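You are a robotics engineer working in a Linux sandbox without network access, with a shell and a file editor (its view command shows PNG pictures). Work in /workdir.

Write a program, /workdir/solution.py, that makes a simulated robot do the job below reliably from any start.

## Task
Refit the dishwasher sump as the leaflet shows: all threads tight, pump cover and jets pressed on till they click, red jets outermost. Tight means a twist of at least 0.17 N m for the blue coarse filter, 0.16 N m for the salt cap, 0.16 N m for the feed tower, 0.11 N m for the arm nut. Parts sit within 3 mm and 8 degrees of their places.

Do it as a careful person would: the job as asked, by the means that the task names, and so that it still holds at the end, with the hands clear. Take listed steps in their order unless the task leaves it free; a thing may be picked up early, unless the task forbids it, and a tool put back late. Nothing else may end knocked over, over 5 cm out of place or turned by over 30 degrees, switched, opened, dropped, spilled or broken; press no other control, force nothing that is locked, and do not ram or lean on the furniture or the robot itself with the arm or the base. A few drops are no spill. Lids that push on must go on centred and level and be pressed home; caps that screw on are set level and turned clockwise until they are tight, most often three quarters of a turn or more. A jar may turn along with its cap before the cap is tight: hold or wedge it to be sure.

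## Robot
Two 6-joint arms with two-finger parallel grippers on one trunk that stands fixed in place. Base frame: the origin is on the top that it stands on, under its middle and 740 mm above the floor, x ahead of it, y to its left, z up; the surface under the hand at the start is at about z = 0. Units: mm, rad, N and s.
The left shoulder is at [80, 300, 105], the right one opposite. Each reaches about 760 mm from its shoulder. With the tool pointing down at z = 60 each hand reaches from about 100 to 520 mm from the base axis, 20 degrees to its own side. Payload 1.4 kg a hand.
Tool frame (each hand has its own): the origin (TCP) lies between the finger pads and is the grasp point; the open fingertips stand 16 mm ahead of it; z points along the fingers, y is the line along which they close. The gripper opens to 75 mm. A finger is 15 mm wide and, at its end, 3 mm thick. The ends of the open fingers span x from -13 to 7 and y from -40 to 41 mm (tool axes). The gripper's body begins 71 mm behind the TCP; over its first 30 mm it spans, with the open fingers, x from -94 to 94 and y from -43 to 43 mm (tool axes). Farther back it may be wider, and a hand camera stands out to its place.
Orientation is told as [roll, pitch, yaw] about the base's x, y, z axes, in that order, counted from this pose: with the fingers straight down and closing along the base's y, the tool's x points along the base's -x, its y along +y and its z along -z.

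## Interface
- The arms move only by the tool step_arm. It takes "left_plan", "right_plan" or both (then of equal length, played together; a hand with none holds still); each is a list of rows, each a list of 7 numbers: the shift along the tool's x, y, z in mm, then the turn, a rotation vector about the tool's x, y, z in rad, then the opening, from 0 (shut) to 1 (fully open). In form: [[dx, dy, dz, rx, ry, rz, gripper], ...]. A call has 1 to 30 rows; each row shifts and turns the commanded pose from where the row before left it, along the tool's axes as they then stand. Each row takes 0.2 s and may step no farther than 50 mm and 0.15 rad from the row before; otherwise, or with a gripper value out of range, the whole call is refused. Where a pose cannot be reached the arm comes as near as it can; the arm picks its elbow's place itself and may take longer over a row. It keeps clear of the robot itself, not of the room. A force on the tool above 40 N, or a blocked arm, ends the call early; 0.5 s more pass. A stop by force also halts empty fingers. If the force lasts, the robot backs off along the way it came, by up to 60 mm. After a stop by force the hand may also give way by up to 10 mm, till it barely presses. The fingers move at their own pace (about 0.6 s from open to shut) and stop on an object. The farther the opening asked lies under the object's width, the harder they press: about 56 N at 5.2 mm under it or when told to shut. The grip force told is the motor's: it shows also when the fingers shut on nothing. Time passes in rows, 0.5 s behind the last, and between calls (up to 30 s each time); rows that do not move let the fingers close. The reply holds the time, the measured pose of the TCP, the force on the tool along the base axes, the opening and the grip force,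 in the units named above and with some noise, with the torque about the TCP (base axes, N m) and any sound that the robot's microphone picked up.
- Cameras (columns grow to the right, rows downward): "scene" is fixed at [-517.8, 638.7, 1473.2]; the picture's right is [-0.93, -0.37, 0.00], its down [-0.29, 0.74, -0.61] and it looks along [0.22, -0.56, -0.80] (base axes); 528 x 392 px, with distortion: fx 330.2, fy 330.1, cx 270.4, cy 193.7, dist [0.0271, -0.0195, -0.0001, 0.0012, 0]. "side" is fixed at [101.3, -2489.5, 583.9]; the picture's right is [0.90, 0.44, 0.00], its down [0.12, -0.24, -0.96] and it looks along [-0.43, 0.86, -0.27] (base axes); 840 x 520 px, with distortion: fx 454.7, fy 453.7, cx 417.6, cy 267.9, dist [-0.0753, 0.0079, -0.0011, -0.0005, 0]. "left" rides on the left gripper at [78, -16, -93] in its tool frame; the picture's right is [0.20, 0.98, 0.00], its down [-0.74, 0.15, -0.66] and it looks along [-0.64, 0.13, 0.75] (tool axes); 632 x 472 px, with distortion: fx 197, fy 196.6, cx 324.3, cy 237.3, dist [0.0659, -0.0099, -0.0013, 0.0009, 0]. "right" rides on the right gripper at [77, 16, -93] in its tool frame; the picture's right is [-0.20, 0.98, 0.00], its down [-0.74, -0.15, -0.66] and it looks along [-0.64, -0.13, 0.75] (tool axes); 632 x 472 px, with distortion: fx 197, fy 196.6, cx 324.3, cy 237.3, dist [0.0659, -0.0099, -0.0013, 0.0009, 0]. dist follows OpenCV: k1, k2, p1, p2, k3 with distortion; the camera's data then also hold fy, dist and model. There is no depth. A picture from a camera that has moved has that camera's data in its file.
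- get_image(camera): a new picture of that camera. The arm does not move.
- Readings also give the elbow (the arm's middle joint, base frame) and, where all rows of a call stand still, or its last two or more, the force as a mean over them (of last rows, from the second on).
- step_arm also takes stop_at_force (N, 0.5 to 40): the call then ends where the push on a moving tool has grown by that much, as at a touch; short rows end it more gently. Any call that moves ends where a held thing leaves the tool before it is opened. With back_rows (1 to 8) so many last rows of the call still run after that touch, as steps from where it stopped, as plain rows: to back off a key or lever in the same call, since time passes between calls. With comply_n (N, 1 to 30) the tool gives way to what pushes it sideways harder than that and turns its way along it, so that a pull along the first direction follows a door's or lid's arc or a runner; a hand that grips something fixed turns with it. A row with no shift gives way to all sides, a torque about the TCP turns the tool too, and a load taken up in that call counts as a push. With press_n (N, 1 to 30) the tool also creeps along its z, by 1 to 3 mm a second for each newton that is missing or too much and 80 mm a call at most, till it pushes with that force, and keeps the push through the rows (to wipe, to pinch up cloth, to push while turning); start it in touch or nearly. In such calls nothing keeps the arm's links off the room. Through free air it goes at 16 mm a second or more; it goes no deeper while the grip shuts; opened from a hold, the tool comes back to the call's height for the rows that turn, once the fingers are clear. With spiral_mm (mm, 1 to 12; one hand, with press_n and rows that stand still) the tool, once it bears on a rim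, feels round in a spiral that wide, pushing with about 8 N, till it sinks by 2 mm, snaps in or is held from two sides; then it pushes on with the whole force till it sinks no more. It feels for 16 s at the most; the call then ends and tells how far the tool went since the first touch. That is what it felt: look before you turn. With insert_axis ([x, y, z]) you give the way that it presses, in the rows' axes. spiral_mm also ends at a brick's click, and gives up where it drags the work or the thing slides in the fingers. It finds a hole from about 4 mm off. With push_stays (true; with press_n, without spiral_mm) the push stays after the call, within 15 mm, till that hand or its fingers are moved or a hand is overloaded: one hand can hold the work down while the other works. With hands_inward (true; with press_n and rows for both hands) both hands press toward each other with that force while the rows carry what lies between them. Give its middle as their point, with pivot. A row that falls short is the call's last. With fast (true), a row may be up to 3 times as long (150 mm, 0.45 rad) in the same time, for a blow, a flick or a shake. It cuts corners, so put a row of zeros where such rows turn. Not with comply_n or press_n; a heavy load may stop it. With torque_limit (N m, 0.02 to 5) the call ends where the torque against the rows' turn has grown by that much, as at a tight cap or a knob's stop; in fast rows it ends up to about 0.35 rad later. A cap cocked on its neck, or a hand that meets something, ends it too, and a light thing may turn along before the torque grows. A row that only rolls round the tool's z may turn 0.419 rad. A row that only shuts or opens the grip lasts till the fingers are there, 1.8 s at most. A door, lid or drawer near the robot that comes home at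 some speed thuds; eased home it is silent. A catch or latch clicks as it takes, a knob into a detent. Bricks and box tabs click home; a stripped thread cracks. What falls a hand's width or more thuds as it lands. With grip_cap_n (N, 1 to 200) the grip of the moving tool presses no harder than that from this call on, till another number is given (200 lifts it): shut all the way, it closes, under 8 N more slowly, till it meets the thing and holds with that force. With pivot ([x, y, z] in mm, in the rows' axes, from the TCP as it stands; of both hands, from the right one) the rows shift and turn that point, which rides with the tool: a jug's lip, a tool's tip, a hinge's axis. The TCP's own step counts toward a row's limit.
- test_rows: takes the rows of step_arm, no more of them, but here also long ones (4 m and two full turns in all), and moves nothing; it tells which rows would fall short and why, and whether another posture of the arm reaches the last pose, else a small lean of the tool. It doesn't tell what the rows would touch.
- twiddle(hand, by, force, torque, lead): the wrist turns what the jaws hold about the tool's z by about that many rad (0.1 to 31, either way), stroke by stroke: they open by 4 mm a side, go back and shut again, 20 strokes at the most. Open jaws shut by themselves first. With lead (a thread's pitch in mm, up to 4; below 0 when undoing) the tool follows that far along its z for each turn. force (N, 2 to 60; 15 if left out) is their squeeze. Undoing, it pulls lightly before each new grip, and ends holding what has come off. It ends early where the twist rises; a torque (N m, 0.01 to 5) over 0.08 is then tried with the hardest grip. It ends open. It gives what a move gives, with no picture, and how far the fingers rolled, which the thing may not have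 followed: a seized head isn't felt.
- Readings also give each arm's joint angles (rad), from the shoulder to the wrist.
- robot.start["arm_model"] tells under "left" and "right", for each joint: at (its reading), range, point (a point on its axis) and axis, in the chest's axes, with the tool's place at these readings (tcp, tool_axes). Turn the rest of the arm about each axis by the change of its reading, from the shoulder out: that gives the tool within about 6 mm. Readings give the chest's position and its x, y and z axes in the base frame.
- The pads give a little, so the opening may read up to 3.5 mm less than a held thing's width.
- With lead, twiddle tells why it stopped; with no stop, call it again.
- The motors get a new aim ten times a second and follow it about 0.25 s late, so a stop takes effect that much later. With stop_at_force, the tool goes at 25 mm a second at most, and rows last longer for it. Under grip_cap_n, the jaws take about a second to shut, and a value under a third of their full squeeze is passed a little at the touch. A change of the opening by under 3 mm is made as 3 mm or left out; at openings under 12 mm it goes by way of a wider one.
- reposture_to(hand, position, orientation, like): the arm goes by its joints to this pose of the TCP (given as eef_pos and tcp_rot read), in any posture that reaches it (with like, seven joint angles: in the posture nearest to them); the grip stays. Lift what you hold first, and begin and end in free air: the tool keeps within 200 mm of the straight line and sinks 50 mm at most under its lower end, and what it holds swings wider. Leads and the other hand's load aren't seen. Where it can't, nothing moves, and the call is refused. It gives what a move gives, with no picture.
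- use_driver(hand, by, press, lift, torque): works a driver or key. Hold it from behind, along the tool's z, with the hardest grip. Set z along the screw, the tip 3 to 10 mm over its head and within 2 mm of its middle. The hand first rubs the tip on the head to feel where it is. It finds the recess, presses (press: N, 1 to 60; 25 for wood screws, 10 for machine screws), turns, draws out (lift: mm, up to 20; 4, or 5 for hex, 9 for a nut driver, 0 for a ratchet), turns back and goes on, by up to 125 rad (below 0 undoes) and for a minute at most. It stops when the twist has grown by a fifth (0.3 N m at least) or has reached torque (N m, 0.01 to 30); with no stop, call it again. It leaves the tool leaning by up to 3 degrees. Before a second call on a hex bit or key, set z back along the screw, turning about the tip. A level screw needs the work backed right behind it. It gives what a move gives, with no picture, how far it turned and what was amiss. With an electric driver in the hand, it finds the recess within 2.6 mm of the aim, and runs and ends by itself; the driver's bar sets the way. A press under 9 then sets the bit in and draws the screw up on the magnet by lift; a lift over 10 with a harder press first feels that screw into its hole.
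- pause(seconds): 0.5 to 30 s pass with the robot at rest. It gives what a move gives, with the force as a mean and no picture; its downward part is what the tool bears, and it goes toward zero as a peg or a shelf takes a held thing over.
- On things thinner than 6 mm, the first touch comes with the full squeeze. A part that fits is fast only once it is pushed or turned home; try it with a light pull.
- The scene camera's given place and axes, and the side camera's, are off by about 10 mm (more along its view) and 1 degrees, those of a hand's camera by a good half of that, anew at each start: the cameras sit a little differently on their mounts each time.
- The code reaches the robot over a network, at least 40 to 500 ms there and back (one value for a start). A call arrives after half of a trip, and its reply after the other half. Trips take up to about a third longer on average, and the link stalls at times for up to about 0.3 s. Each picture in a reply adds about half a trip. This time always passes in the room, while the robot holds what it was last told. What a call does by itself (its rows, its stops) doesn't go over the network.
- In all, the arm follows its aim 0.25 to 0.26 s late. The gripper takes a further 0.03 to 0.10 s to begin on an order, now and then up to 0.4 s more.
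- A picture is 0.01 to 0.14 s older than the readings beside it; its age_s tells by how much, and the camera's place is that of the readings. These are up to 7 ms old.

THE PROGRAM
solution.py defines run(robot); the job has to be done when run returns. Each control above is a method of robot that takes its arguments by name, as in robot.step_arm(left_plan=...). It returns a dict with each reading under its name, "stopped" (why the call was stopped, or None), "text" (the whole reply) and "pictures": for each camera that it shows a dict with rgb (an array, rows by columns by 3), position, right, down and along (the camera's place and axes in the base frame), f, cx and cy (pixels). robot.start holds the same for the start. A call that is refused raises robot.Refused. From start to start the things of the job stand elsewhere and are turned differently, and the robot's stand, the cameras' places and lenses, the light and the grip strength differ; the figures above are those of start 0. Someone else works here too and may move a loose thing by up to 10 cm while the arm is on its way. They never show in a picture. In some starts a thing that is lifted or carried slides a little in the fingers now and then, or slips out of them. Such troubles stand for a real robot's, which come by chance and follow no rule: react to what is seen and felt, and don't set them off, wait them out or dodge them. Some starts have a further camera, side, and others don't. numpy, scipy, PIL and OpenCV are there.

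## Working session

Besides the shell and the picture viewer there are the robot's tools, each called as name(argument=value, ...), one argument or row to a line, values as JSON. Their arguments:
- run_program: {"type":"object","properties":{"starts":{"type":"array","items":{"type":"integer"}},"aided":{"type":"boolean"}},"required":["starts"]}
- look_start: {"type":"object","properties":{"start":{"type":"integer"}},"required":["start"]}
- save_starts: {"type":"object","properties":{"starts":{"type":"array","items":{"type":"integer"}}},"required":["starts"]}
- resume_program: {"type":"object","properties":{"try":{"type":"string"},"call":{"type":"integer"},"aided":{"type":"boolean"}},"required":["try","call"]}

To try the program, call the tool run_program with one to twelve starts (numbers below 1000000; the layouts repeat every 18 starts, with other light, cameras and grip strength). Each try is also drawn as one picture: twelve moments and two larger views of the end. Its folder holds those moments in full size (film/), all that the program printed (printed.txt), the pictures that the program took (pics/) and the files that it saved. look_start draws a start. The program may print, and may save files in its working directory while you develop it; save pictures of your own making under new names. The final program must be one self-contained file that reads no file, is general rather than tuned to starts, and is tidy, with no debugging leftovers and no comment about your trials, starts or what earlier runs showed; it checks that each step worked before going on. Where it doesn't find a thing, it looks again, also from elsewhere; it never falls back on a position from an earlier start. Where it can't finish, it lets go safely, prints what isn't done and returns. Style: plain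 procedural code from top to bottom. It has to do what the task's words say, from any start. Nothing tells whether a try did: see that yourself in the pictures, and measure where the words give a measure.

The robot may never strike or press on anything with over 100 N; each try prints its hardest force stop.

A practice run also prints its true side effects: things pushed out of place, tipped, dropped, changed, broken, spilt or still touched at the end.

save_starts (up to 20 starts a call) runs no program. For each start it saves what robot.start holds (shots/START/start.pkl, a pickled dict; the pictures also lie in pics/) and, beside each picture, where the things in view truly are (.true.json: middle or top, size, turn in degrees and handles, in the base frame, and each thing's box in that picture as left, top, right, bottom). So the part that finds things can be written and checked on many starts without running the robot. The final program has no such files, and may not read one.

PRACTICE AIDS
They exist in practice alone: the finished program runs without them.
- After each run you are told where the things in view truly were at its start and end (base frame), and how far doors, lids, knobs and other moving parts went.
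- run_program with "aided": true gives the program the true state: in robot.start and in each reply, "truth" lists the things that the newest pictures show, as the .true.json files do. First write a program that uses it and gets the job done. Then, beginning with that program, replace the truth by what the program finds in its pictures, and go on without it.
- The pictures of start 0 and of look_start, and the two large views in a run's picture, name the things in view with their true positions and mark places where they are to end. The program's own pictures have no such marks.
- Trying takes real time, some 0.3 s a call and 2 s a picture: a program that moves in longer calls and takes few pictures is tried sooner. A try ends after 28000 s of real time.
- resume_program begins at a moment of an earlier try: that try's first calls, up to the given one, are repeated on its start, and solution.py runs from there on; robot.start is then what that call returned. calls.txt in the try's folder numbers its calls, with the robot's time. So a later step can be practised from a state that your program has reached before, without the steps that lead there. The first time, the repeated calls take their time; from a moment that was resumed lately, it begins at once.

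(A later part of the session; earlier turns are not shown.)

```bash
cd /workdir; cat src/j_job.py dev/harness.py dev/dry.py solution.py
```

```text
from i_handling import *

# ---------------------------------------------------------------- the job


def install(job, part):
    note(job, "PART", part.name)
    for _ in range(14):
        try:
            if part.seated and part.fast:
                return
            (fasten if part.seated else bring)(job, part)
        except Setback as setback:
            print(part.name + ":", setback)
            note(job, "SETBACK", part.name, setback)
            recover(job)
    raise Unfinished("the " + part.name + " could not be fitted")


def refit(job):
    views = survey(job)
    for arm in job.arms.values():
        learn_grey(job, arm, views)
    find_parts(job, views, job.parts)
    del views
    job.robot.keep(job)  # DEV
    fit_all(job)


def fit_all(job):
    spray_arm, jets = part_of(job, "spray arm"), [part for part in job.parts if part.kind == "jet"]
    for part in job.parts:
        if part.kind == "jet" and not part.seated:
            spray_arm.fast = False
            install(job, spray_arm)
            free = [x for x in NIPPLES if (abs(x) > 100) == (part.colour == "red") and x not in [j.nipple for j in jets if j.seated]]
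            part.nipple = min(free, key=lambda x: apply(spray_arm.T, x * EX)[1])
        install(job, part)
        job.robot.keep(job)  # DEV
    spray_arm.fast = False
    install(job, spray_arm)


def run(robot):
    job = Record(robot=robot, arms={hand: new_arm(robot.start, hand) for hand in ("left", "right")},
                 parts=[new_part(*entry) for entry in PARTS], sump=None, board=None, drift=np.zeros((6, 6)), clicks=0, origin=None)
    job, work = robot.resumed(job, refit, fit_all)  # DEV
    try:
        work(job)
        print("The sump is refitted.")
    except (Unfinished, Setback, robot.Refused) as trouble:
        print("Stopped:", trouble)
        print("Not done:", ", ".join(part.name for part in job.parts if not (part.seated and part.fast)))
        recover(job)
    for arm in job.arms.values():
        arm.opening = 75
        follow(job, arm, way_to(job, arm, rest_pose(arm)) if job.sump is not None else [joints_to(arm, rest_pose(arm))])
from dbg import *
import j_job, traceback, resource
from j_job import *
TN={'impeller':'pump impeller','coarse filter':'blue coarse filter','bearing ring':'yellow bearing ring'}
def fmt(x):
    if isinstance(x,(float,np.floating)): return '%.2f'%x
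    if isinstance(x,np.ndarray): return '['+' '.join('%.1f'%v for v in x.ravel())+']'
    if isinstance(x,(list,tuple)): return '('+' '.join(map(fmt,x))+')'
    return str(x)
class Logger(Spy):
    def __init__(s,robot): Spy.__init__(s,robot); s.k=0; s.last=[]; s.t0=time.time(); s.cur='x'; os.makedirs('snaps',exist_ok=True)
    def note_truth(s,r):
        if r.get('truth'):
            s.last=r['truth']
            for t in s.last:
                if t['name']=='dishwasher sump': s.sump=t
    def note(s,*a):
        if a[0]=='PART': s.cur=a[1].replace(' ','_'); a=a+('call',s.n,'t',s.t,'wall',time.time()-s.t0,'cpu',time.process_time(),'MB',resource.getrusage(0).ru_maxrss//1024)
        s.say(*map(fmt,a))
        if a[0]=='SETBACK':
            s.sb=s.__dict__.get('sb',0)+1
            if s.sb>12: raise RuntimeError('too many setbacks')
        if time.time()-s.t0>3600 and a[1:2]!=('end',): raise RuntimeError('too long')
    def snap(s,job,view,part,T,label):
        s.k+=1; im=overlay(view,[(part.shape,T)],apply(T,part.middle),max(70,3.2*min(part.size,100)),220)
        cv2.putText(im,'%d %s p%d'%(s.k,label,s.pics),(3,12),0,0.4,(0,0,0),3); cv2.putText(im,'%d %s p%d'%(s.k,label,s.pics),(3,12),0,0.4,(255,255,0),1)
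        cv2.imwrite('snaps/%03d_%s.jpg'%(s.k,s.cur),im[...,::-1])
        if s.last and hasattr(s,'sump') and s.__dict__.get('sump'):
            su=s.sump; S=frame(turns(2,np.radians((su['yaw']+180)%180-90)),[*su['centre'][:2],0]); mine=apply(S@inverse(job.sump),apply(T,part.middle))
            ts=[t for t in s.last if t['name']==TN.get(part.name,part.name)]
            if ts:
                t=min(ts,key=lambda t:norm(t['centre']-mine)); s.say('      #%d p%d %s: mine-true'%(s.k,s.pics,label),fmt(mine-t['centre']),'true',t['centre'],'tilt',t.get('tilt'),'yaw',t['yaw'],t.get('foot_top_z'))
                return
        s.say('      #%d p%d %s'%(s.k,s.pics,label))
    def keep(s,job):
        d=dict(job.__dict__); d.pop('robot'); pickle.dump(Record(**d),open(f'job{s.n}.pkl','wb')); s.say('KEEP',s.n)
    def resumed(s,job,a,b):
        if s.start['t']==0: return job,a
        f,n=open('/workdir/tmp/resume.txt').read().split(); job=pickle.load(open(f,'rb')); job.robot=s; s.n=int(n); return job,b
    def __getattr__(s,m):
        if m in ('sump',): raise AttributeError(m)
        return Spy.__getattr__(s,m)
def run(robot):
    L=Logger(robot)
    try: j_job.run(L)
    except Exception: L.say(traceback.format_exc()); print(traceback.format_exc()[-500:])
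    L.note('PART','end')
from harness import *
import c_vision,d_robot,f_motion,g_finding,i_handling,h_planning
J=pickle.load(open('../tmp/jobs.pkl','rb'))
os.makedirs('/tmp/dry',exist_ok=True); os.chdir('/tmp/dry')
class Fake:
    class Refused(Exception): pass
    def __init__(s,job):
        s.job=job; s.T={h:forward(a.base,a.q)[0] for h,a in job.arms.items()}; s.w={h:75 for h in s.T}; s.t=0; s.start={'t':0}; s.q={h:a.q for h,a in job.arms.items()}
    def get_image(s,camera): return {'text':'','pictures':{camera:dict(rgb=np.random.randint(0,255,(472,632,3),np.uint8),f=197,cx=324,cy=237)}}
    def step_arm(s,left_plan=None,right_plan=None,**k):
        h='left' if left_plan else 'right'; rows=np.array(left_plan or right_plan); arm=s.job.arms[h]; text=''
        assert len(rows)<=30 and norm(rows[:,:3]).max()<50 and norm(rows[:,3:6]).max()<.15,rows
        for r in rows:
            s.T[h]=s.T[h]@frame(turn(r[3:6]),r[:3]); q=joints_for(arm.base,s.T[h]); s.q[h]=s.q[h].clip(q-FRICTION_LAG,q+FRICTION_LAG)
            if joint_room(q)<-.02: print('   limit',q.round(2).tolist())
            b,rad=hand_balls(arm,max(r[6]*75,s.w[h])); c=clearance(apply(true_pose(arm,q),b)[None],rad,surroundings(s.job,arm,s.job.cur))[0]
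            if c<-5 and s.T[h][2,3]>0 and not (arm.load and norm(rows[:,:3]).max()<12): s.job.robot.say('   TOUCH',round(c,1))
        s.t+=.2*len(rows)+.8
        s.w[h]=rows[-1,6]*75 or s.width-1.7
        T=forward(arm.base,s.q[h])[0]; tq=0
        if arm.load:
            P=true_pose(arm,joints_for(arm.base,T))@arm.held; seat=seat_of(s.job,arm.load)
            on=norm((P-seat.T)[:2,3])<9
            floor=(seat.T[2,3] if arm.load.seated else seat.bearing) if on else rested(s.job,arm.load,P)[2,3]
            if on and floor-P[2,3]>12: text='heard: snap'; arm.load.turned=20; floor=seat.T[2,3]
            T=shifted(T,UP*max(floor-P[2,3],0)); tq=.06+.5*(arm.load.turned>18)
        return {'t':s.t,'text':text,'stopped':None,h+'_eef_pos':T[:3,3],h+'_tcp_rot':Rotation.from_matrix(T[:3,:3]@np.diag([-1.,1,-1])).as_euler('xyz'),h+'_gripper_width':s.w[h],h+'_wrist_force':[0,0,0],h+'_ft_torque':[0,0,tq]}
def fakefit(views,shape,T0,spread,*a,**k): return Record(T=T0,score=.7,count=100,information=np.zeros((6,6)))
for m in (c_vision,d_robot,f_motion,g_finding,i_handling): m.fit=fakefit
i_handling.seek=lambda job,views,part,*a:[Record(T=part.T,score=.7)]
i_handling.colour_contrast=lambda *a:1
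g0=i_handling.grip
def grip2(job,arm,part,T,width,*a): job.robot.r.width=width; job.cur=part; return g0(job,arm,part,T,width,*a)
i_handling.grip=grip2
s0=i_handling.see_on_seat
def sos(job,part,views):
    part.T=frame(part.T[:3,:3],(*seat_of(job,part).T[:2,3],seat_of(job,part).T[2,3] if part.turned>18 else seat_of(job,part).bearing))
    i_handling.fit=lambda views,shape,T0,spread,*a,**k:Record(T=T0,score=.7-.01*abs(T0[2,3]-part.T[2,3]),count=100)
    r=s0(job,part,views); i_handling.fit=fakefit; return r
i_handling.see_on_seat=sos
def ph(job,arm): arm.load.turned=20; return True
i_handling.press_home=ph
for s in map(int,sys.argv[1:]):
    job=J[s]; old=job.parts; job.parts=[new_part(*p) for p in PARTS]
    for p,o in zip(job.parts,old): p.T=o.T; p.score=.7
    job.parts=[p for p in job.parts if p.T is not None]
    job.board=job.sump; job.drift=np.zeros((6,6)); job.clicks=0; job.cur=None
    for a in job.arms.values(): a.q=a.aim=joints_to(a,rest_pose(a)); a.load=None; a.opening=a.width=75; a.aim_checks=2
    job.robot=Logger(Fake(job)); job.robot.snap=lambda *a:0; job.robot.keep=lambda *a:0; t0=time.time()
    try: fit_all(job)
    except Unfinished as e: print('UNF',e)
    print(s,'calls',job.robot.n,'pics',job.robot.pics,'t',round(job.robot.r.t),'cpu',round(time.time()-t0),'touch',open('log.txt').read().count('TOUCH'))
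import os; os.environ['OPENBLAS_NUM_THREADS']='1'; os.environ['OMP_NUM_THREADS']='1'
import sys; sys.path.insert(0,'/workdir/dev')
from harness import run
```

```bash
cd /workdir; cat dev/dbg.py; ls runs/015_start20; grep -n "PART" runs/015_start20/log.txt; awk '/PART arm nut/,0' runs/015_start20/log.txt | grep -v "    sump" | cut -c1-170 | head -120
```

```text
import sys; sys.path.insert(0,'/workdir/src')
from f_motion import *
import pickle,time,os
np.set_printoptions(precision=1,suppress=True,linewidth=200)
class Spy:
    """wraps robot: logs every call to log.txt"""
    def __init__(s,robot): s.r=robot; s.start=robot.start; s.Refused=robot.Refused; s.n=0; s.truth={}; s.note_truth(robot.start); s.f=open('log.txt','w'); s.pics=0; s.t=robot.start.get('t',0)
    def note_truth(s,r):
        for t in r.get('truth') or []:
            if 'tilt' in t and t['size'][0]<300: s.truth[t['name']+(str(round(t['centre'][0]/15))+','+str(round(t['centre'][1]/15)) if 'jet' in t['name'] else '')]=t
    def say(s,*a): print(*a,file=s.f,flush=True)
    def __getattr__(s,m):
        def f(**k):
            r=getattr(s.r,m)(**k); s.n+=1; s.note_truth(r); s.t=r.get('t',s.t)
            if m=='get_image': s.pics+=1
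            else:
                ex=[l for l in r['text'].split('\n') if l and not l.startswith(('t:','left_','right_','chest','left joints','right joints','head'))]
                if ex: s.say('  !',s.n,'t',s.t,' | '.join(ex))
            return r
        return f
def overlay(view,items,P,size,n=300):
    eye=view.T[:3,3]; d=np.asarray(P,float)-eye; D=norm(d); d/=D
    u=unit(np.cross(d,UP)); w=np.cross(d,u); gg=(np.mgrid[0:n,0:n]-n/2)*size/n
    uv=project(view,P+gg[1][...,None]*u+gg[0][...,None]*w).astype(np.float32)
    im=cv2.remap(view.rgb,uv[...,0],uv[...,1],cv2.INTER_CUBIC)
    for k,(s,T) in enumerate(items):
        for q in apply(T,visible_edges(view,s,T,[o for j,o in enumerate(items) if j!=k])[0])-eye:
            if q@d>10: cv2.circle(im,tuple(((np.array([q@u,q@w])/(q@d)*D*n/size+n/2)*16).astype(int).clip(-99999,99999).tolist()),13,(255,0,255),-1,cv2.LINE_AA,4)
    return im
def sheet(ims,cols,name='/workdir/tmp/a.png',labels=None):
    H=max(i.shape[0] for i in ims);W=max(i.shape[1] for i in ims); o=np.zeros(((len(ims)+cols-1)//cols*H,cols*W,3),np.uint8)
    for k,i in enumerate(ims):
        i=np.ascontiguousarray(i).copy()
        if labels: cv2.putText(i,str(labels[k]),(4,14),0,0.45,(0,0,0),3); cv2.putText(i,str(labels[k]),(4,14),0,0.45,(255,255,0),1)
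        o[k//cols*H:k//cols*H+i.shape[0],k%cols*W:k%cols*W+i.shape[1]]=i
    cv2.imwrite(name,o[...,::-1])
calls.txt
film
film.png
job167.pkl
job191.pkl
job218.pkl
job24.pkl
job246.pkl
job333.pkl
job388.pkl
job525.pkl
job560.pkl
job599.pkl
job90.pkl
log.txt
pics
printed.txt
snaps
solution.py
2:PART flat sieve call 24 t 30.50 wall 364.28 cpu 58.34 MB 258
62:PART salt strainer call 90 t 173.20 wall 601.53 cpu 82.79 MB 264
137:PART impeller call 167 t 314.10 wall 843.13 cpu 103.33 MB 267
166:PART fine filter call 191 t 345.30 wall 904.47 cpu 107.63 MB 267
195:PART pump cover call 218 t 381.20 wall 975.89 cpu 111.13 MB 267
230:PART salt cap call 246 t 419.70 wall 1051.64 cpu 114.81 MB 267
286:PART coarse filter call 333 t 610.10 wall 1679.08 cpu 119.27 MB 267
338:PART feed tower call 388 t 704.10 wall 1938.20 cpu 123.45 MB 267
441:PART bearing ring call 525 t 994.50 wall 2476.45 cpu 147.47 MB 271
484:PART spray arm call 560 t 1047.70 wall 2599.73 cpu 151.49 MB 271
530:PART arm nut call 599 t 1115.40 wall 2731.35 cpu 167.82 MB 271
676:PART end call 785 t 1520.40 wall 3603.21 cpu 187.65 MB 271
PART arm nut call 599 t 1115.40 wall 2731.35 cpu 167.82 MB 271
  inspect [183.8 374.5 9.7] left ((0.33 [182.4 373.1 10.9] 0.37) (0.33 [182.5 373.2 11.1] 0.36) (0.33 [182.5 373.2 11.0] 0.31) (0.33 [182.5 373.2 11.1] 0.49))
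      #109 p159 inspect 0.33: mine-true [-2.1 -1.7 0.9] true [181.0, 375.0, 10.0] tilt 0 yaw -178.0 [0.0, 20.0]
      #110 p159 inspect 0.33: mine-true [-2.1 -1.7 0.9] true [181.0, 375.0, 10.0] tilt 0 yaw -178.0 [0.0, 20.0]
  inspect [76.9 387.6 15.3] left ((0.16 [86.5 382.2 13.3] 89.54) (0.16 [86.4 382.2 13.3] 89.57) (0.16 [86.4 382.1 13.3] 89.45) (0.16 [86.5 382.1 13.4] 89.62))
      #111 p161 inspect 0.16: mine-true [-98.1 7.0 3.3] true [181.0, 375.0, 10.0] tilt 0 yaw -178.0 [0.0, 20.0]
      #112 p161 inspect 0.16: mine-true [-98.1 7.0 3.3] true [181.0, 375.0, 10.0] tilt 0 yaw -178.0 [0.0, 20.0]
  inspect [434.1 578.9 26.9] left ()
      #113 p163 inspect 0.00: mine-true [248.7 205.1 26.9] true [181.0, 375.0, 10.0] tilt 0 yaw -178.0 [0.0, 20.0]
      #114 p163 inspect 0.00: mine-true [248.7 205.1 26.9] true [181.0, 375.0, 10.0] tilt 0 yaw -178.0 [0.0, 20.0]
  inspect [416.7 377.5 26.4] left ()
      #115 p165 inspect 0.00: mine-true [232.1 3.6 26.4] true [181.0, 375.0, 10.0] tilt 0 yaw -178.0 [0.0, 20.0]
      #116 p165 inspect 0.00: mine-true [232.1 3.6 26.4] true [181.0, 375.0, 10.0] tilt 0 yaw -178.0 [0.0, 20.0]
  inspect [183.9 375.4 9.8] left ((0.38 [183.2 374.0 13.6] 0.64) (0.37 [183.1 374.0 13.5] 0.66) (0.37 [183.1 374.0 13.6] 0.70) (0.37 [183.1 374.0 13.6] 0.67))
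      #117 p179 inspect 0.38: mine-true [-1.8 -0.4 3.6] true [181.0, 375.0, 10.0] tilt 0 yaw -178.0 [0.0, 20.0]
      #118 p179 inspect 0.38: mine-true [-1.8 -0.4 3.6] true [181.0, 375.0, 10.0] tilt 0 yaw -178.0 [0.0, 20.0]
  plan left 3.54 lean 20.00 30.60 joints (0.47 -0.64 2.64 0.87 -0.19 -0.58) False
  again [0.3 1.4 -2.6] 0.57 84 0.88
      #119 p180 again 0.57: mine-true [-1.4 1.0 0.8] true [181.0, 375.0, 10.0] tilt 0 yaw -178.0 [0.0, 20.0]
  again [0.7 0.4 -0.3] 0.64 103 0.93
      #120 p181 again 0.64: mine-true [-0.8 1.5 0.5] true [181.0, 375.0, 10.0] tilt 0 yaw -178.0 [0.0, 20.0]
  grip left miss [0.6 0.1 0.3] width 28.30 30.60 F [-1.0 -0.3 -0.2]
  load [0.7 0.1 0.4 0.0 1.6 -0.0] 0.64 81 y 0.14
      #121 p182 load 0.64: mine-true [-0.4 1.0 -0.3] true [178.0, 368.0, 49.0] tilt 0 yaw -178.0 [39.0, 59.0]
  load [0.1 0.2 0.5 -0.1 1.1 0.0] 0.64 82 y 0.30
      #122 p183 load 0.64: mine-true [1.5 2.4 -1.2] true [424.0, 160.0, 159.0] tilt 1 yaw 147.0 [148.0, 169.0]
  support [-0.3 0.9 0.2 -0.3 0.1 0.0] 0.29 62
  hover [-0.0 0.2 16.9] 0.31 rim 14.40 bearing 8.60
    lower 9.93 [-0.5 0.8 11.9] F [1.4 -1.4 3.2]
    lower 4.60 [-0.5 0.7 11.5] F [2.7 -1.4 4.7]
    wiggle 1 [-1.0 0.7 11.6] F [2.3 0.5 5.4]
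    lower 4.65 [-0.3 1.2 11.5] F [1.3 -1.2 6.2]
    wiggle 2.50 [-1.1 1.0 11.6] F [1.5 0.1 5.6]
    lower 4.60 [-0.5 1.3 11.4] F [2.4 -2.1 5.3]
    wiggle 4.50 [-1.4 0.7 11.5] F [2.1 -0.2 6.6]
    lower 4.60 [0.1 2.0 11.4] F [2.1 -1.8 6.5]
    wiggle 2.50 [-1.3 0.7 11.8] F [3.2 -0.3 5.7]
    lower 4.76 [-0.2 1.7 11.4] F [2.0 -2.0 5.0]
    stroke 90.00 [-45.0 -44.3] tz 0.11 F [-2.8 -0.6 3.3] [0.1 -0.7 1.7] False
  support [-0.5 0.7 -0.3 -0.1 -0.2 0.0] 0.26 36
  on seat snug [-0.5 -0.7 10.2] 0.56 free [-0.2 -1.7 9.4] 1.74 0.60 90
      #123 p184 seat 0.56: mine-true [1.9 0.3 -2.3] true [422.0, 159.0, 147.0] tilt 0 yaw 59.0 [137.0, 157.0]
  again [-0.6 1.3 1.3] 0.63 96 0.18
      #124 p185 again 0.63: mine-true [1.3 1.8 -1.0] true [422.0, 159.0, 147.0] tilt 0 yaw 59.0 [137.0, 157.0]
  grip left miss [0.2 0.8 -0.3] width 28.30 30.60 F [2.2 -2.0 1.0]
    stroke 210.00 [-60.0 -59.5] tz 0.07 F [-3.4 -0.4 1.2] [0.2 0.5 2.1] False
    stroke 330.00 [-60.0 -59.5] tz 0.03 F [-2.1 -0.2 2.7] [0.4 -0.3 1.0] False
    stroke 450.00 [-60.0 -59.3] tz 0.06 F [-2.2 0.2 4.0] [0.1 -0.4 -0.2] False
    stroke 570.00 [-60.0 -59.5] tz 0.03 F [-1.0 -0.7 3.7] [0.2 0.2 0.1] False
    stroke 690.00 [-60.0 -59.0] tz 0.08 F [-2.6 0.4 3.5] [-0.1 -0.2 -0.2] False
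    stroke 810.00 [-60.0 -59.7] tz 0.04 F [-2.5 -0.3 0.7] [0.2 0.0 -0.6] False
    stroke 930.00 [-60.0 -59.3] tz 0.08 F [-2.5 -0.7 2.8] [0.1 -0.4 0.3] False
    stroke 1050.00 [-60.0 -58.9] tz 0.06 F [-2.8 0.1 2.8] [0.2 -0.4 -0.2] False
    stroke 1170.00 [-60.0 -59.2] tz 0.04 F [-0.3 -1.5 2.9] [0.4 -1.0 -0.3] False
    stroke 1290.00 [-60.0 -59.3] tz 0.06 F [-1.0 -0.2 3.5] [0.6 -1.0 -1.1] False
    stroke 1410.00 [-60.0 -59.2] tz 0.05 F [-2.1 0.0 2.7] [0.4 -0.8 -1.0] False
    stroke 1530.00 [-60.0 -59.0] tz 0.04 F [-1.9 1.3 2.5] [0.0 -0.2 -1.8] False
    stroke 1650.00 [-60.0 -59.3] tz 0.07 F [-2.4 0.7 1.9] [0.0 0.0 -1.9] False
  ! 740 t 1437.6 stopped in row 15 (left hand): the torque grew by the amount asked; the commanded pose is now the measured one
    stroke 1727.28 [-17.3 -17.3] tz -0.02 F [-1.8 0.2 2.2] [0.9 -0.2 -0.4] True
    stroke 1731.29 [-21.3 -20.3] tz 0.07 F [0.1 -0.4 1.4] [0.3 0.6 -1.1] False
    stroke 1770.00 [-60.0 -59.4] tz 0.05 F [-2.5 -0.5 1.9] [0.1 -0.2 -0.9] False
    stroke 1890.00 [-60.0 -59.5] tz 0.09 F [-3.4 -0.2 0.8] [0.4 -1.0 -2.9] False
    stroke 2010.00 [-60.0 -59.1] tz 0.04 F [-1.9 0.1 2.7] [-0.0 0.2 -1.4] False
    stroke 2130.00 [-60.0 -59.3] tz 0.07 F [-1.3 -0.3 4.1] [0.4 -1.4 -1.3] False
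SETBACK arm nut the thread does not come up tight
  again [-0.2 0.5 -0.4] 0.57 74 0.06
      #125 p186 again 0.57: mine-true [0.8 1.9 -0.9] true [422.0, 159.0, 136.0] tilt 0 yaw -173.0 [126.0, 146.0]
  grip left miss [-0.4 -0.8 -2.1] width 28.70 30.60 F [0.2 0.1 -0.3]
SETBACK arm nut the thread does not come up tight
  again [0.5 0.1 0.5] 0.57 89 0.07
      #126 p187 again 0.57: mine-true [1.3 2.1 -0.4] true [422.0, 159.0, 136.0] tilt 0 yaw -173.0 [126.0, 146.0]
  grip left miss [-1.2 -0.8 -0.9] width 28.70 30.60 F [1.3 -1.9 0.1]
SETBACK arm nut the thread does not come up tight
  again [0.2 0.0 -0.5] 0.61 73 0.06
      #127 p188 again 0.61: mine-true [1.6 2.1 -0.9] true [422.0, 159.0, 136.0] tilt 0 yaw -173.0 [126.0, 146.0]
  grip left miss [-0.0 0.3 -1.6] width 28.70 30.60 F [1.3 -0.1 0.1]
SETBACK arm nut the thread does not come up tight
Traceback (most recent call last):
  File "/workdir/dev/harness.py", line 45, in run
    try: j_job.run(L)
         ~~~~~~~~~^^^
  File "/workdir/src/j_job.py", line 49, in run
    work(job)
    ~~~~^^^^^
  File "/workdir/src/j_job.py", line 27, in refit
    fit_all(job)
    ~~~~~~~^^^^^
  File "/workdir/src/j_job.py", line 38, in fit_all
    install(job, part)
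    ~~~~~~~^^^^^^^^^^^
  File "/workdir/src/j_job.py", line 12, in install
    (fasten if part.seated else bring)(job, part)
    ~~~~~~~~~~~~~~~~~~~~~~~~~~~~~~~~~~^^^^^^^^^^^
  File "/workdir/src/i_handling.py", line 385, in fasten
    arm, P, span = take_seated(job, part)
                   ~~~~~~~~~~~^^^^^^^^^^^
  File "/workdir/src/i_handling.py", line 352, in take_seated
    grip(job, arm, part, part.T @ G[g], widths[g], min(widths[g] + 14, 75), shifted(part.T @ G[g], 35 * UP))
    ~~~~^^^^^^^^^^^^^^^^^^^^^^^^^^^^^^^^^^^^^^^^^^^^^^^^^^^^^^^^^^^^^^^^^^^^^^^^^^^^^^^^^^^^^^^^^^^^^^^^^^^^
  File "/workdir/src/i_handling.py", line 153, in grip
    see_again(job, part, look(job, arm), 1.5 if part.seated else 6)
                         ~~~~^^^^^^^^^^
  File "/workdir/src/f_motion.py", line 98, in look
  File "/workdir/src/a_geometry.py", line 140, in note
    if hasattr(job.robot, "note"): job.robot.note(*a)  # DEV
                                   ~~~~~~~~~~~~~~^^^^
  File "/workdir/dev/harness.py", line 23, in note
    if time.time()-s.t0>3600 and a[1:2]!=('end',): raise RuntimeError('too long')
                                                   ^^^^^^^^^^^^^^^^^^^^^^^^^^^^^^
RuntimeError: too long

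PART end call 785 t 1520.40 wall 3603.21 cpu 187.65 MB 271
```

```bash
cd /workdir; awk '/PART arm nut/,0' runs/015_start25/log.txt | grep -v "    sump" | cut -c1-170 | grep -v -E "^\s+(File|~|\^)" | head -80; cat runs/015_start25/printed.txt | head -30
```

```text
PART arm nut call 568 t 893.30 wall 2381.36 cpu 142.41 MB 278
  inspect [145.4 311.5 10.4] left ((0.51 [145.4 312.5 12.3] 0.52) (0.51 [145.4 312.5 12.3] 0.56) (0.51 [145.4 312.5 12.3] 0.46) (0.51 [145.4 312.5 12.3] 0.52))
      #97 p136 inspect 0.51: mine-true [-1.4 2.3 2.3] true [148.0, 312.0, 10.0] tilt 0 yaw 9.0 [0.0, 20.0]
      #98 p136 inspect 0.51: mine-true [-1.4 2.3 2.3] true [148.0, 312.0, 10.0] tilt 0 yaw 9.0 [0.0, 20.0]
  plan left 6.99 lean -35.00 30.60 joints (0.40 0.18 2.36 1.17 0.07 -0.13) True
  again [-0.1 0.5 -0.7] 0.66 58 0.80
      #99 p137 again 0.66: mine-true [-1.4 2.7 1.4] true [148.0, 312.0, 10.0] tilt 0 yaw 9.0 [0.0, 20.0]
  again [0.4 -0.0 -0.3] 0.67 72 0.84
      #100 p138 again 0.67: mine-true [-1.1 2.7 1.1] true [148.0, 312.0, 10.0] tilt 0 yaw 9.0 [0.0, 20.0]
  grip left miss [-0.5 0.8 -0.3] width 28.50 30.60 F [-0.4 0.0 0.5]
  load [0.7 -0.3 0.9 -0.2 1.0 -0.2] 0.71 62 y -0.27
      #101 p139 load 0.71: mine-true [-1.3 2.5 1.4] true [163.0, 318.0, 47.0] tilt 1 yaw 9.0 [37.0, 58.0]
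  put down [288.8 249.8 11.0] 0.00 0.13
  load [0.3 -0.1 0.0 0.1 0.9 0.1] 0.71 62 y -0.41
      #102 p140 load 0.71: mine-true [0.2 2.1 0.1] true [292.0, 258.0, 45.0] tilt 1 yaw 59.0 [35.0, 56.0]
    lower -4.67 [-1.7 -1.0 -1.1] F [-1.9 1.5 5.9]
  inspect [286.8 249.0 21.3] left ((0.60 [287.8 248.8 21.3] 1.37) (0.59 [287.8 248.8 21.3] 1.35) (0.59 [287.8 248.8 21.3] 1.37) (0.59 [287.8 248.8 21.4] 1.41))
      #103 p142 inspect 0.60: mine-true [0.2 1.2 0.3] true [289.0, 249.0, 21.0] tilt 0 yaw 60.0 [11.0, 31.0]
      #104 p142 inspect 0.60: mine-true [0.2 1.2 0.3] true [289.0, 249.0, 21.0] tilt 0 yaw 60.0 [11.0, 31.0]
  plan left 2.82 lean 35.00 30.60 joints (-0.40 -0.47 2.59 0.50 -0.34 -0.55) False
  again [1.8 -0.1 -0.6] 0.67 84 0.84
      #105 p143 again 0.67: mine-true [2.0 1.2 -0.3] true [289.0, 249.0, 21.0] tilt 0 yaw 60.0 [11.0, 31.0]
  again [-0.4 0.9 -0.0] 0.68 100 0.75
      #106 p144 again 0.68: mine-true [1.4 1.7 -0.3] true [289.0, 249.0, 21.0] tilt 0 yaw 60.0 [11.0, 31.0]
  grip left miss [-2.1 -0.4 -1.1] width 28.80 30.60 F [0.2 -0.2 2.4]
  load [-0.8 -0.2 0.3 0.0 -0.1 0.0] 0.73 73 y -0.20
      #107 p145 load 0.73: mine-true [1.9 1.7 -0.7] true [278.0, 247.0, 60.0] tilt 0 yaw 60.0 [50.0, 70.0]
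  load [-0.4 0.1 0.8 -0.0 0.3 0.0] 0.66 74 y -0.14
      #108 p146 load 0.66: mine-true [1.2 1.3 -2.0] true [421.0, 60.0, 160.0] tilt 2 yaw 74.0 [149.0, 170.0]
  support [-0.5 -0.5 -0.6 0.4 -0.0 0.0] 0.37 101
  hover [0.4 1.2 15.8] 0.32 rim 14.40 bearing 8.60
    lower 8.81 [1.9 0.3 11.5] F [2.8 -2.6 3.3]
    wiggle 1 [1.4 -0.2 10.1] F [3.2 -1.8 6.3]
    lower 4.60 [2.3 0.6 11.4] F [2.4 -3.1 4.8]
    wiggle 2.50 [1.7 0.3 10.7] F [0.2 -0.6 5.9]
    lower 4.60 [2.5 0.8 11.0] F [2.8 -2.6 6.0]
    wiggle 4.50 [1.4 0.1 10.5] F [2.6 -1.5 5.8]
    lower 4.60 [2.7 1.2 10.9] F [0.6 -1.1 2.2]
    wiggle 2.50 [1.4 0.2 10.4] F [1.8 -0.5 5.4]
    lower 4.60 [2.5 1.0 11.1] F [2.1 -2.7 5.5]
    stroke 120.00 [-60.0 -59.2] tz 0.04 F [-0.7 -0.9 1.8] [0.6 -3.5 0.7] False
  support [0.0 0.0 0.0 0.0 0.0 0.0] 0.00 0
  on seat snug [-1.1 -0.6 12.3] 0.51 free [-1.1 -4.7 10.2] 0.87 0.64 93
      #109 p147 seat 0.64: mine-true [-1.6 -4.6 -2.3] true [422.0, 60.0, 147.0] tilt 0 yaw -45.0 [137.0, 157.0]
SETBACK arm nut it does not sit on its seat
  support [0.0 0.0 0.0 0.0 0.0 0.0] 0.00 0
  on seat snug [0.7 -0.5 10.2] 0.44 free [1.4 -1.7 9.4] 2.61 0.45 177
      #110 p149 seat 0.44: mine-true [0.3 -0.4 -2.3] true [422.0, 60.0, 147.0] tilt 0 yaw -45.0 [137.0, 157.0]
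  again [-0.1 -0.3 0.1] 0.59 92 0.03
      #111 p150 again 0.59: mine-true [0.1 -0.4 -2.2] true [422.0, 60.0, 147.0] tilt 0 yaw -45.0 [137.0, 157.0]
  grip left miss [0.1 -0.1 -0.8] width 28.50 30.60 F [0.6 -0.1 -0.1]
    stroke 240.00 [-60.0 -59.5] tz 0.04 F [-2.8 0.7 3.0] [0.1 0.3 -0.6] False
    stroke 360.00 [-60.0 -59.1] tz 0.08 F [-2.2 0.9 2.2] [0.2 -1.7 0.0] False
    stroke 480.00 [-60.0 -59.6] tz 0.03 F [-0.2 -0.4 5.0] [0.3 -0.4 -0.5] False
    stroke 600.00 [-60.0 -59.4] tz 0.12 F [-2.3 1.4 2.4] [0.1 -2.2 -0.9] False
    stroke 720.00 [-60.0 -58.9] tz 0.04 F [-0.9 -0.2 2.8] [-0.1 -1.1 -0.3] False
    stroke 840.00 [-60.0 -59.6] tz 0.06 F [-4.5 0.9 1.6] [0.5 -1.2 -1.1] False
    stroke 960.00 [-60.0 -59.6] tz 0.05 F [-2.7 -0.6 1.7] [0.4 -2.1 -0.7] False
    stroke 1080.00 [-60.0 -59.3] tz 0.04 F [-1.2 -1.0 3.0] [0.1 -2.5 0.1] False
    stroke 1200.00 [-60.0 -59.6] tz 0.04 F [-2.4 -0.2 1.5] [0.4 -1.4 -1.8] False
    stroke 1320.00 [-60.0 -59.7] tz 0.09 F [-3.4 -0.9 1.3] [0.3 -2.3 -1.0] False
    stroke 1440.00 [-60.0 -59.5] tz 0.07 F [-2.6 0.2 1.6] [0.3 -2.1 -1.4] False
    stroke 1560.00 [-60.0 -59.5] tz 0.08 F [-3.1 -0.1 1.7] [0.2 -1.6 -1.6] False
    stroke 1680.00 [-60.0 -59.9] tz 0.05 F [-0.9 -0.9 4.0] [0.5 -2.5 -2.1] False
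    stroke 1800.00 [-60.0 -59.5] tz 0.07 F [-3.5 0.2 2.8] [0.3 -2.1 -1.4] False
    stroke 1920.00 [-60.0 -59.6] tz 0.09 F [-3.2 0.3 3.6] [0.2 -2.6 -1.2] False
    stroke 2040.00 [-60.0 -59.5] tz 0.04 F [-3.6 -1.0 1.4] [0.5 -2.9 -1.7] False
  ! 709 t 1201.2 stopped in row 21 (left hand): the torque grew by the amount asked; the commanded pose is now the measured one
    stroke 2150.10 [-50.1 -50.1] tz -0.13 F [1.2 -0.7 3.1] [0.3 -3.6 -0.6] True
    stroke 2154.11 [-54.1 -52.5] tz 0.17 F [0.3 -1.7 1.2] [0.4 -2.3 -1.3] False
    stroke 2160.00 [-60.0 -58.0] tz 0.23 F [-2.5 -1.0 2.2] [-0.0 -2.3 -1.8] False
SETBACK arm nut the thread does not come up tight
  again [-0.1 0.2 -0.5] 0.55 73 0.00
      #112 p151 again 0.55: mine-true [0.2 1.0 -1.2] true [422.0, 60.0, 135.0] tilt 0 yaw 80.0 [125.0, 145.0]
  grip left miss [0.3 -1.3 -0.2] width 28.80 30.60 F [0.4 -0.8 -0.3]
SETBACK arm nut the thread does not come up tight
  again [0.2 -0.2 -0.1] 0.56 72 0.00
      #113 p152 again 0.56: mine-true [0.5 0.9 -1.4] true [422.0, 60.0, 135.0] tilt 0 yaw 80.0 [125.0, 145.0]
  grip left miss [-0.6 -0.6 -0.5] width 28.80 30.60 F [1.9 -2.8 1.8]
SETBACK arm nut the thread does not come up tight
flat sieve: it does not sit on its seat
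bearing ring: it does not sit on its seat
arm nut: it does not sit on its seat
arm nut: the thread does not come up tight
arm nut: the thread does not come up tight
arm nut: the thread does not come up tight
arm nut: the thread does not come up tight
arm nut: the thread does not come up tight
arm nut: the thread does not come up tight
arm nut: the thread does not come up tight
arm nut: the thread does not come up tight
arm nut: the thread does not come up tight
arm nut: the thread does not come up tight
"/workdir/src/j_job.py", line 15, in install
    note(job, "SETBACK", part.name, setback)
    ~~~~^^^^^^^^^^^^^^^^^^^^^^^^^^^^^^^^^^^^
  File "/workdir/src/a_geometry.py", line 140, in note
    if hasattr(job.robot, "note"): job.robot.note(*a)  # DEV
                                   ~~~~~~~~~~~~~~^^^^
  File "/workdir/dev/harness.py", line 22, in note
    if s.sb>12: raise RuntimeError('too many setbacks')
                ^^^^^^^^^^^^^^^^^^^^^^^^^^^^^^^^^^^^^^^
RuntimeError: too many setbacks
```

```bash
cd /workdir; for s in 18 19 20 22 23 25 26 29 31 32 34 35; do echo "== $s"; grep -E "^PART" runs/015_start$s/log.txt | awk '{printf "%s_%s:", $2,$3; for(i=1;i<=NF;i++) if($i=="call"||$i=="t"||$i=="wall"||$i=="cpu") printf "%d/", $(i+1); printf " "}'; echo; done
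```

```text
== 18
flat_sieve:24/35/379/62/ salt_strainer:51/109/497/68/ impeller_call:80/167/627/73/ fine_filter:104/204/689/77/ pump_cover:128/245/758/81/ salt_cap:157/289/848/85/ coarse_filter:235/477/1354/89/ feed_tower:343/683/1840/102/ bearing_ring:467/976/2405/125/ spray_arm:494/1024/2467/128/ arm_nut:533/1090/2593/134/ end_call:746/1485/3602/155/ 
== 19
flat_sieve:24/33/386/62/ salt_strainer:106/207/658/89/ impeller_call:129/242/714/92/ fine_filter:156/286/783/95/ pump_cover:226/410/977/114/ salt_cap:257/459/1065/119/ coarse_filter:339/645/1622/123/ feed_tower:460/864/2131/135/ bearing_ring:564/1096/2529/145/ spray_arm:592/1136/2614/148/ arm_nut:619/1177/2693/155/ end_call:852/1621/3602/197/ 
== 20
flat_sieve:24/30/364/58/ salt_strainer:90/173/601/82/ impeller_call:167/314/843/103/ fine_filter:191/345/904/107/ pump_cover:218/381/975/111/ salt_cap:246/419/1051/114/ coarse_filter:333/610/1679/119/ feed_tower:388/704/1938/123/ bearing_ring:525/994/2476/147/ spray_arm:560/1047/2599/151/ arm_nut:599/1115/2731/167/ end_call:785/1520/3603/187/ 
== 22
flat_sieve:24/25/332/60/ salt_strainer:50/87/431/66/ impeller_call:84/138/566/72/ fine_filter:109/163/627/75/ pump_cover:139/199/699/80/ salt_cap:207/300/880/100/ coarse_filter:358/562/1643/117/ feed_tower:408/646/1875/121/ bearing_ring:535/884/2404/146/ spray_arm:566/919/2461/149/ arm_nut:605/966/2542/156/ end_call:898/1394/3600/192/ 
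== 23
flat_sieve:24/27/355/59/ salt_strainer:52/93/463/65/ impeller_call:129/217/676/90/ fine_filter:154/254/732/94/ end_call:280/462/1038/138/ 
== 25
flat_sieve:24/24/353/60/ salt_strainer:52/86/454/65/ impeller_call:74/117/519/70/ fine_filter:159/245/752/91/ pump_cover:185/274/811/95/ salt_cap:233/331/941/100/ coarse_filter:330/510/1500/105/ feed_tower:379/591/1722/109/ bearing_ring:511/825/2256/131/ spray_arm:543/864/2335/135/ arm_nut:568/893/2381/142/ end_call:774/1276/3279/158/ 
== 26
flat_sieve:24/25/364/62/ salt_strainer:50/85/464/66/ impeller_call:73/116/530/71/ fine_filter:95/142/588/76/ pump_cover:119/172/645/80/ salt_cap:148/208/707/84/ coarse_filter:230/375/1132/89/ feed_tower:289/473/1427/92/ bearing_ring:372/650/1885/98/ spray_arm:403/690/1985/102/ arm_nut:433/730/2057/108/ end_call:858/1345/3601/162/ 
== 29
flat_sieve:24/26/355/59/ salt_strainer:50/90/462/65/ impeller_call:76/127/537/70/ fine_filter:100/154/595/74/ end_call:489/852/1825/231/ 
== 31
flat_sieve:24/33/350/58/ salt_strainer:46/95/434/62/ impeller_call:73/140/539/68/ fine_filter:146/278/774/90/ pump_cover:171/319/843/93/ salt_cap:245/457/1072/113/ coarse_filter:329/653/1702/119/ end_call:457/867/2116/143/ 
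== 32
flat_sieve:24/27/364/58/ salt_strainer:52/90/463/64/ impeller_call:77/126/539/69/ fine_filter:102/164/610/74/ pump_cover:163/257/769/95/ salt_cap:191/290/834/98/ coarse_filter:273/468/1338/103/ feed_tower:328/567/1620/106/ bearing_ring:454/810/2188/129/ spray_arm:483/843/2253/132/ arm_nut:522/891/2344/139/ end_call:914/1541/3606/227/ 
== 34
flat_sieve:24/31/343/60/ salt_strainer:47/92/426/64/ impeller_call:69/124/499/69/ fine_filter:140/256/743/95/ pump_cover:203/368/925/111/ salt_cap:272/490/1128/126/ coarse_filter:396/758/1876/142/ feed_tower:514/960/2272/155/ bearing_ring:595/1140/2622/161/ spray_arm:621/1174/2689/164/ arm_nut:671/1273/2870/174/ end_call:772/1454/3388/184/ 
== 35
flat_sieve:24/29/331/55/ salt_strainer:52/96/437/62/ impeller_call:74/126/506/66/ fine_filter:101/165/606/73/ pump_cover:127/200/679/77/ salt_cap:198/319/865/93/ coarse_filter:316/571/1506/110/ feed_tower:445/788/1999/132/ bearing_ring:528/974/2410/137/ spray_arm:582/1040/2510/143/ end_call:627/1120/2657/150/ 
```

```bash
cd /workdir; for s in 014_start8 014_start9 013_start8; do echo "== $s"; grep -E "^PART" runs/$s/log.txt | head -20; tail -2 runs/$s/calls.txt | cut -c1-200; done; sed -n 250,275p runs/015_start20/calls.txt | cut -c1-200; nproc
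```

```text
== 014_start8
449 36.4 s test_rows
450 36.5 s test_rows
== 014_start9
449 84.8 s test_rows
450 85.0 s test_rows
== 013_start8
580 804.5 s step_arm
581 805.5 s step_arm
250 430.2 s step_arm
251 430.5 s get_image
252 434.2 s step_arm
253 434.4 s get_image
254 436.2 s step_arm
255 436.5 s get_image
256 438.1 s step_arm
257 439.5 s step_arm
258 439.8 s get_image
259 446.6 s step_arm
260 446.9 s get_image
261 448.0 s step_arm
262 449.1 s step_arm
263 450.1 s step_arm
264 451.1 s step_arm
265 452.1 s step_arm
266 453.1 s step_arm
267 454.3 s step_arm
268 455.5 s step_arm
269 456.7 s step_arm
270 460.4 s step_arm
271 461.4 s step_arm
272 463.4 s step_arm
273 464.4 s step_arm
274 465.6 s step_arm
275 467.0 s step_arm
2grep: runs/014_start8/log.txt: No such file or directory
grep: runs/014_start9/log.txt: No such file or directory
```

```bash
cd /workdir; sed -n 276,305p runs/015_start20/calls.txt | awk '{printf "%s ", $2}'; echo; sed -n 640,680p runs/015_start20/calls.txt | awk '{printf "%s ", $2}'; echo; for d in runs/01[0-4]*; do a=$(stat -c %Y $d/solution.py); b=$(stat -c %Y $d/calls.txt); echo $d $((b-a)) $(tail -1 $d/calls.txt); done; ls -la --time-style=full-iso runs/013_start8 | head -20
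```

```text
467.2 472.2 476.6 476.9 478.7 479.7 481.1 484.5 485.4 488.7 489.7 491.1 495.5 496.9 502.7 503.7 505.1 509.2 511.1 516.1 517.1 518.3 522.5 524.4 529.7 530.7 532.1 536.2 538.1 546.3 
1185.2 1185.5 1188.1 1188.4 1192.0 1192.3 1194.1 1194.4 1195.6 1196.9 1198.3 1198.6 1202.3 1202.5 1203.7 1204.7 1205.9 1207.0 1211.0 1212.1 1215.3 1216.5 1219.4 1220.6 1223.8 1225.0 1229.8 1230.8 1232.1 1233.5 1233.8 1239.2 1239.4 1241.1 1242.5 1249.4 1250.4 1251.8 1256.0 1257.3 1264.3 
runs/010_start8 -1798297505 178 295.6 s get_image
runs/011_start8 -1798297664 248 397.7 s get_image
runs/012_start8 -1798298095 540 747.9 s get_image
runs/013_start8 -1798299341 581 805.5 s step_arm
runs/014_start8 -1798302695 450 36.5 s test_rows
runs/014_start9 -1798302695 450 85.0 s test_rows
total 1868
drwxr-xr-x  4 agent agent    4096 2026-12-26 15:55:39.702707817 +0000 .
drwxr-xr-x 39 agent agent    4096 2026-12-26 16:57:23.674843194 +0000 ..
-rw-r--r--  1 agent agent   12154 1970-01-01 00:00:00.000000000 +0000 calls.txt
drwxr-xr-x  2 agent agent    4096 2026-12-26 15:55:39.650707815 +0000 film
-rw-r--r--  1 agent agent 1143153 1970-01-01 00:00:00.000000000 +0000 film.png
-rw-r--r--  1 agent agent   32345 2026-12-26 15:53:48.562703755 +0000 job552.pkl
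-rw-r--r--  1 agent agent   32317 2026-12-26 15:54:25.718575139 +0000 job565.pkl
-rw-r--r--  1 agent agent   32280 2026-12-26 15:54:53.334587723 +0000 job580.pkl
-rw-r--r--  1 agent agent    4376 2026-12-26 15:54:54.472196835 +0000 log.txt
drwxr-xr-x  2 agent agent    4096 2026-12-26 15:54:48.291142533 +0000 pics
-rw-r--r--  1 agent agent    1154 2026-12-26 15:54:54.678706172 +0000 printed.txt
-rw-r--r--  1 agent agent  619397 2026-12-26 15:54:48.542705947 +0000 sheet.png
-rw-r--r--  1 agent agent     591 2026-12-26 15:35:41.676869967 +0000 solution.py
```

```bash
cd /workdir; for s in 18 19 20 22 23 25 26 29 31 32 34 35; do awk -v s=$s '/^PART/{p=$2" "$3} /on seat/{l=$0; getline n; getline m; if (m ~ /does not sit/) print s,p,"|",l,"|",n}' runs/015_start$s/log.txt | sed 's/  */ /g; s/on seat//; s/mine-true/m-t/; s/yaw.*//' | cut -c1-220; done
```

```text
18 flat sieve |  snug [0.3 -0.1 -0.5] 0.56 free [3.7 -0.6 -7.0] 3.50 0.75 266 | #7 p19 seat 0.75: m-t [4.0 -0.1 -7.4] true [382.0, 92.0, 43.0] tilt 0 
20 bearing ring |  snug [0.6 1.1 -0.3] 0.53 free [3.3 0.7 -3.2] 1.60 0.65 67 | #96 p144 seat 0.65: m-t [3.9 0.8 -3.7] true [422.0, 159.0, 102.0] tilt 0 
22 flat sieve |  snug [0.2 -0.3 0.2] 0.50 free [4.2 -2.7 -5.7] 2.86 0.67 293 | #7 p19 seat 0.67: m-t [4.3 -1.9 -6.1] true [382.0, 141.0, 43.0] tilt 0 
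23 flat sieve |  snug [0.7 0.2 0.3] 0.54 free [5.8 1.8 -6.6] 4.47 0.76 270 | #7 p19 seat 0.76: m-t [4.1 2.0 -7.0] true [383.0, 242.0, 43.0] tilt 0 
25 flat sieve |  snug [0.7 -0.2 0.0] 0.51 free [3.8 -0.6 -6.0] 3.91 0.72 269 | #7 p19 seat 0.72: m-t [4.2 -0.4 -6.4] true [382.0, 142.0, 43.0] tilt 0 
25 bearing ring |  snug [0.1 -0.3 -0.4] 0.56 free [3.8 -2.3 -4.2] 0.99 0.73 57 | #88 p125 seat 0.73: m-t [3.1 -2.9 -4.7] true [422.0, 60.0, 102.0] tilt 0 
25 arm nut |  snug [-1.1 -0.6 12.3] 0.51 free [-1.1 -4.7 10.2] 0.87 0.64 93 | #109 p147 seat 0.64: m-t [-1.6 -4.6 -2.3] true [422.0, 60.0, 147.0] tilt 0 
26 bearing ring |  snug [0.2 0.0 -1.0] 0.51 free [2.0 1.6 -2.7] 0.70 0.62 43 | #69 p81 seat 0.62: m-t [2.9 2.6 -3.3] true [422.0, -40.0, 102.0] tilt 0 
26 arm nut |  snug [0.1 -0.3 11.2] 0.65 free [0.7 -0.6 10.9] 1.43 0.66 99 | #141 p166 seat 0.65: m-t [0.5 0.3 -1.4] true [423.0, -40.0, 147.0] tilt 0 
29 flat sieve |  snug [0.3 -0.5 -0.5] 0.52 free [3.3 -2.8 -6.6] 2.98 0.71 266 | #7 p19 seat 0.71: m-t [3.4 -3.1 -7.0] true [382.0, 92.0, 43.0] tilt 0 
31 impeller call |  snug [0.3 -0.2 3.1] 0.55 free [1.2 -0.9 6.9] 2.03 0.66 71 | #29 p53 seat 0.66: m-t [0.6 -1.6 6.1] true [298.0, -92.0, 49.0] tilt 0 
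32 flat sieve |  snug [0.3 -0.4 -0.1] 0.60 free [5.3 0.2 -6.3] 3.57 0.77 265 | #7 p19 seat 0.77: m-t [4.8 1.5 -6.8] true [382.0, 191.0, 43.0] tilt 0 
34 spray arm |  snug [-0.8 -1.2 3.3] 0.37 free [-0.6 -5.2 0.7] 0.42 0.66 217 | #127 p187 seat 0.66: m-t [-0.7 -2.3 -0.1] true [422.0, 260.0, 119.0] tilt 0 
34 spray arm |  snug [-0.8 -2.2 -2.5] 0.56 free [-0.8 -3.7 0.3] 1.07 0.65 205 | #130 p191 seat 0.65: m-t [-1.1 -1.8 -0.5] true [422.0, 261.0, 119.0] tilt 0 
34 arm nut |  snug [-1.1 -1.0 12.1] 0.60 free [-1.2 -1.4 11.6] 1.74 0.63 98 | #138 p200 seat 0.60: m-t [-0.3 1.7 -0.5] true [421.0, 260.0, 147.0] tilt 0 
35 flat sieve |  snug [0.0 0.4 0.3] 0.58 free [4.5 2.8 -5.5] 3.19 0.79 314 | #7 p19 seat 0.79: m-t [4.0 2.9 -5.9] true [382.0, 342.0, 43.0] tilt 0 
35 bearing ring |  snug [0.4 0.2 -0.0] 0.60 free [2.5 0.2 -2.1] 0.27 0.68 48 | #98 p159 seat 0.68: m-t [2.8 0.4 -2.7] true [422.0, 260.0, 102.0] tilt 0 
```

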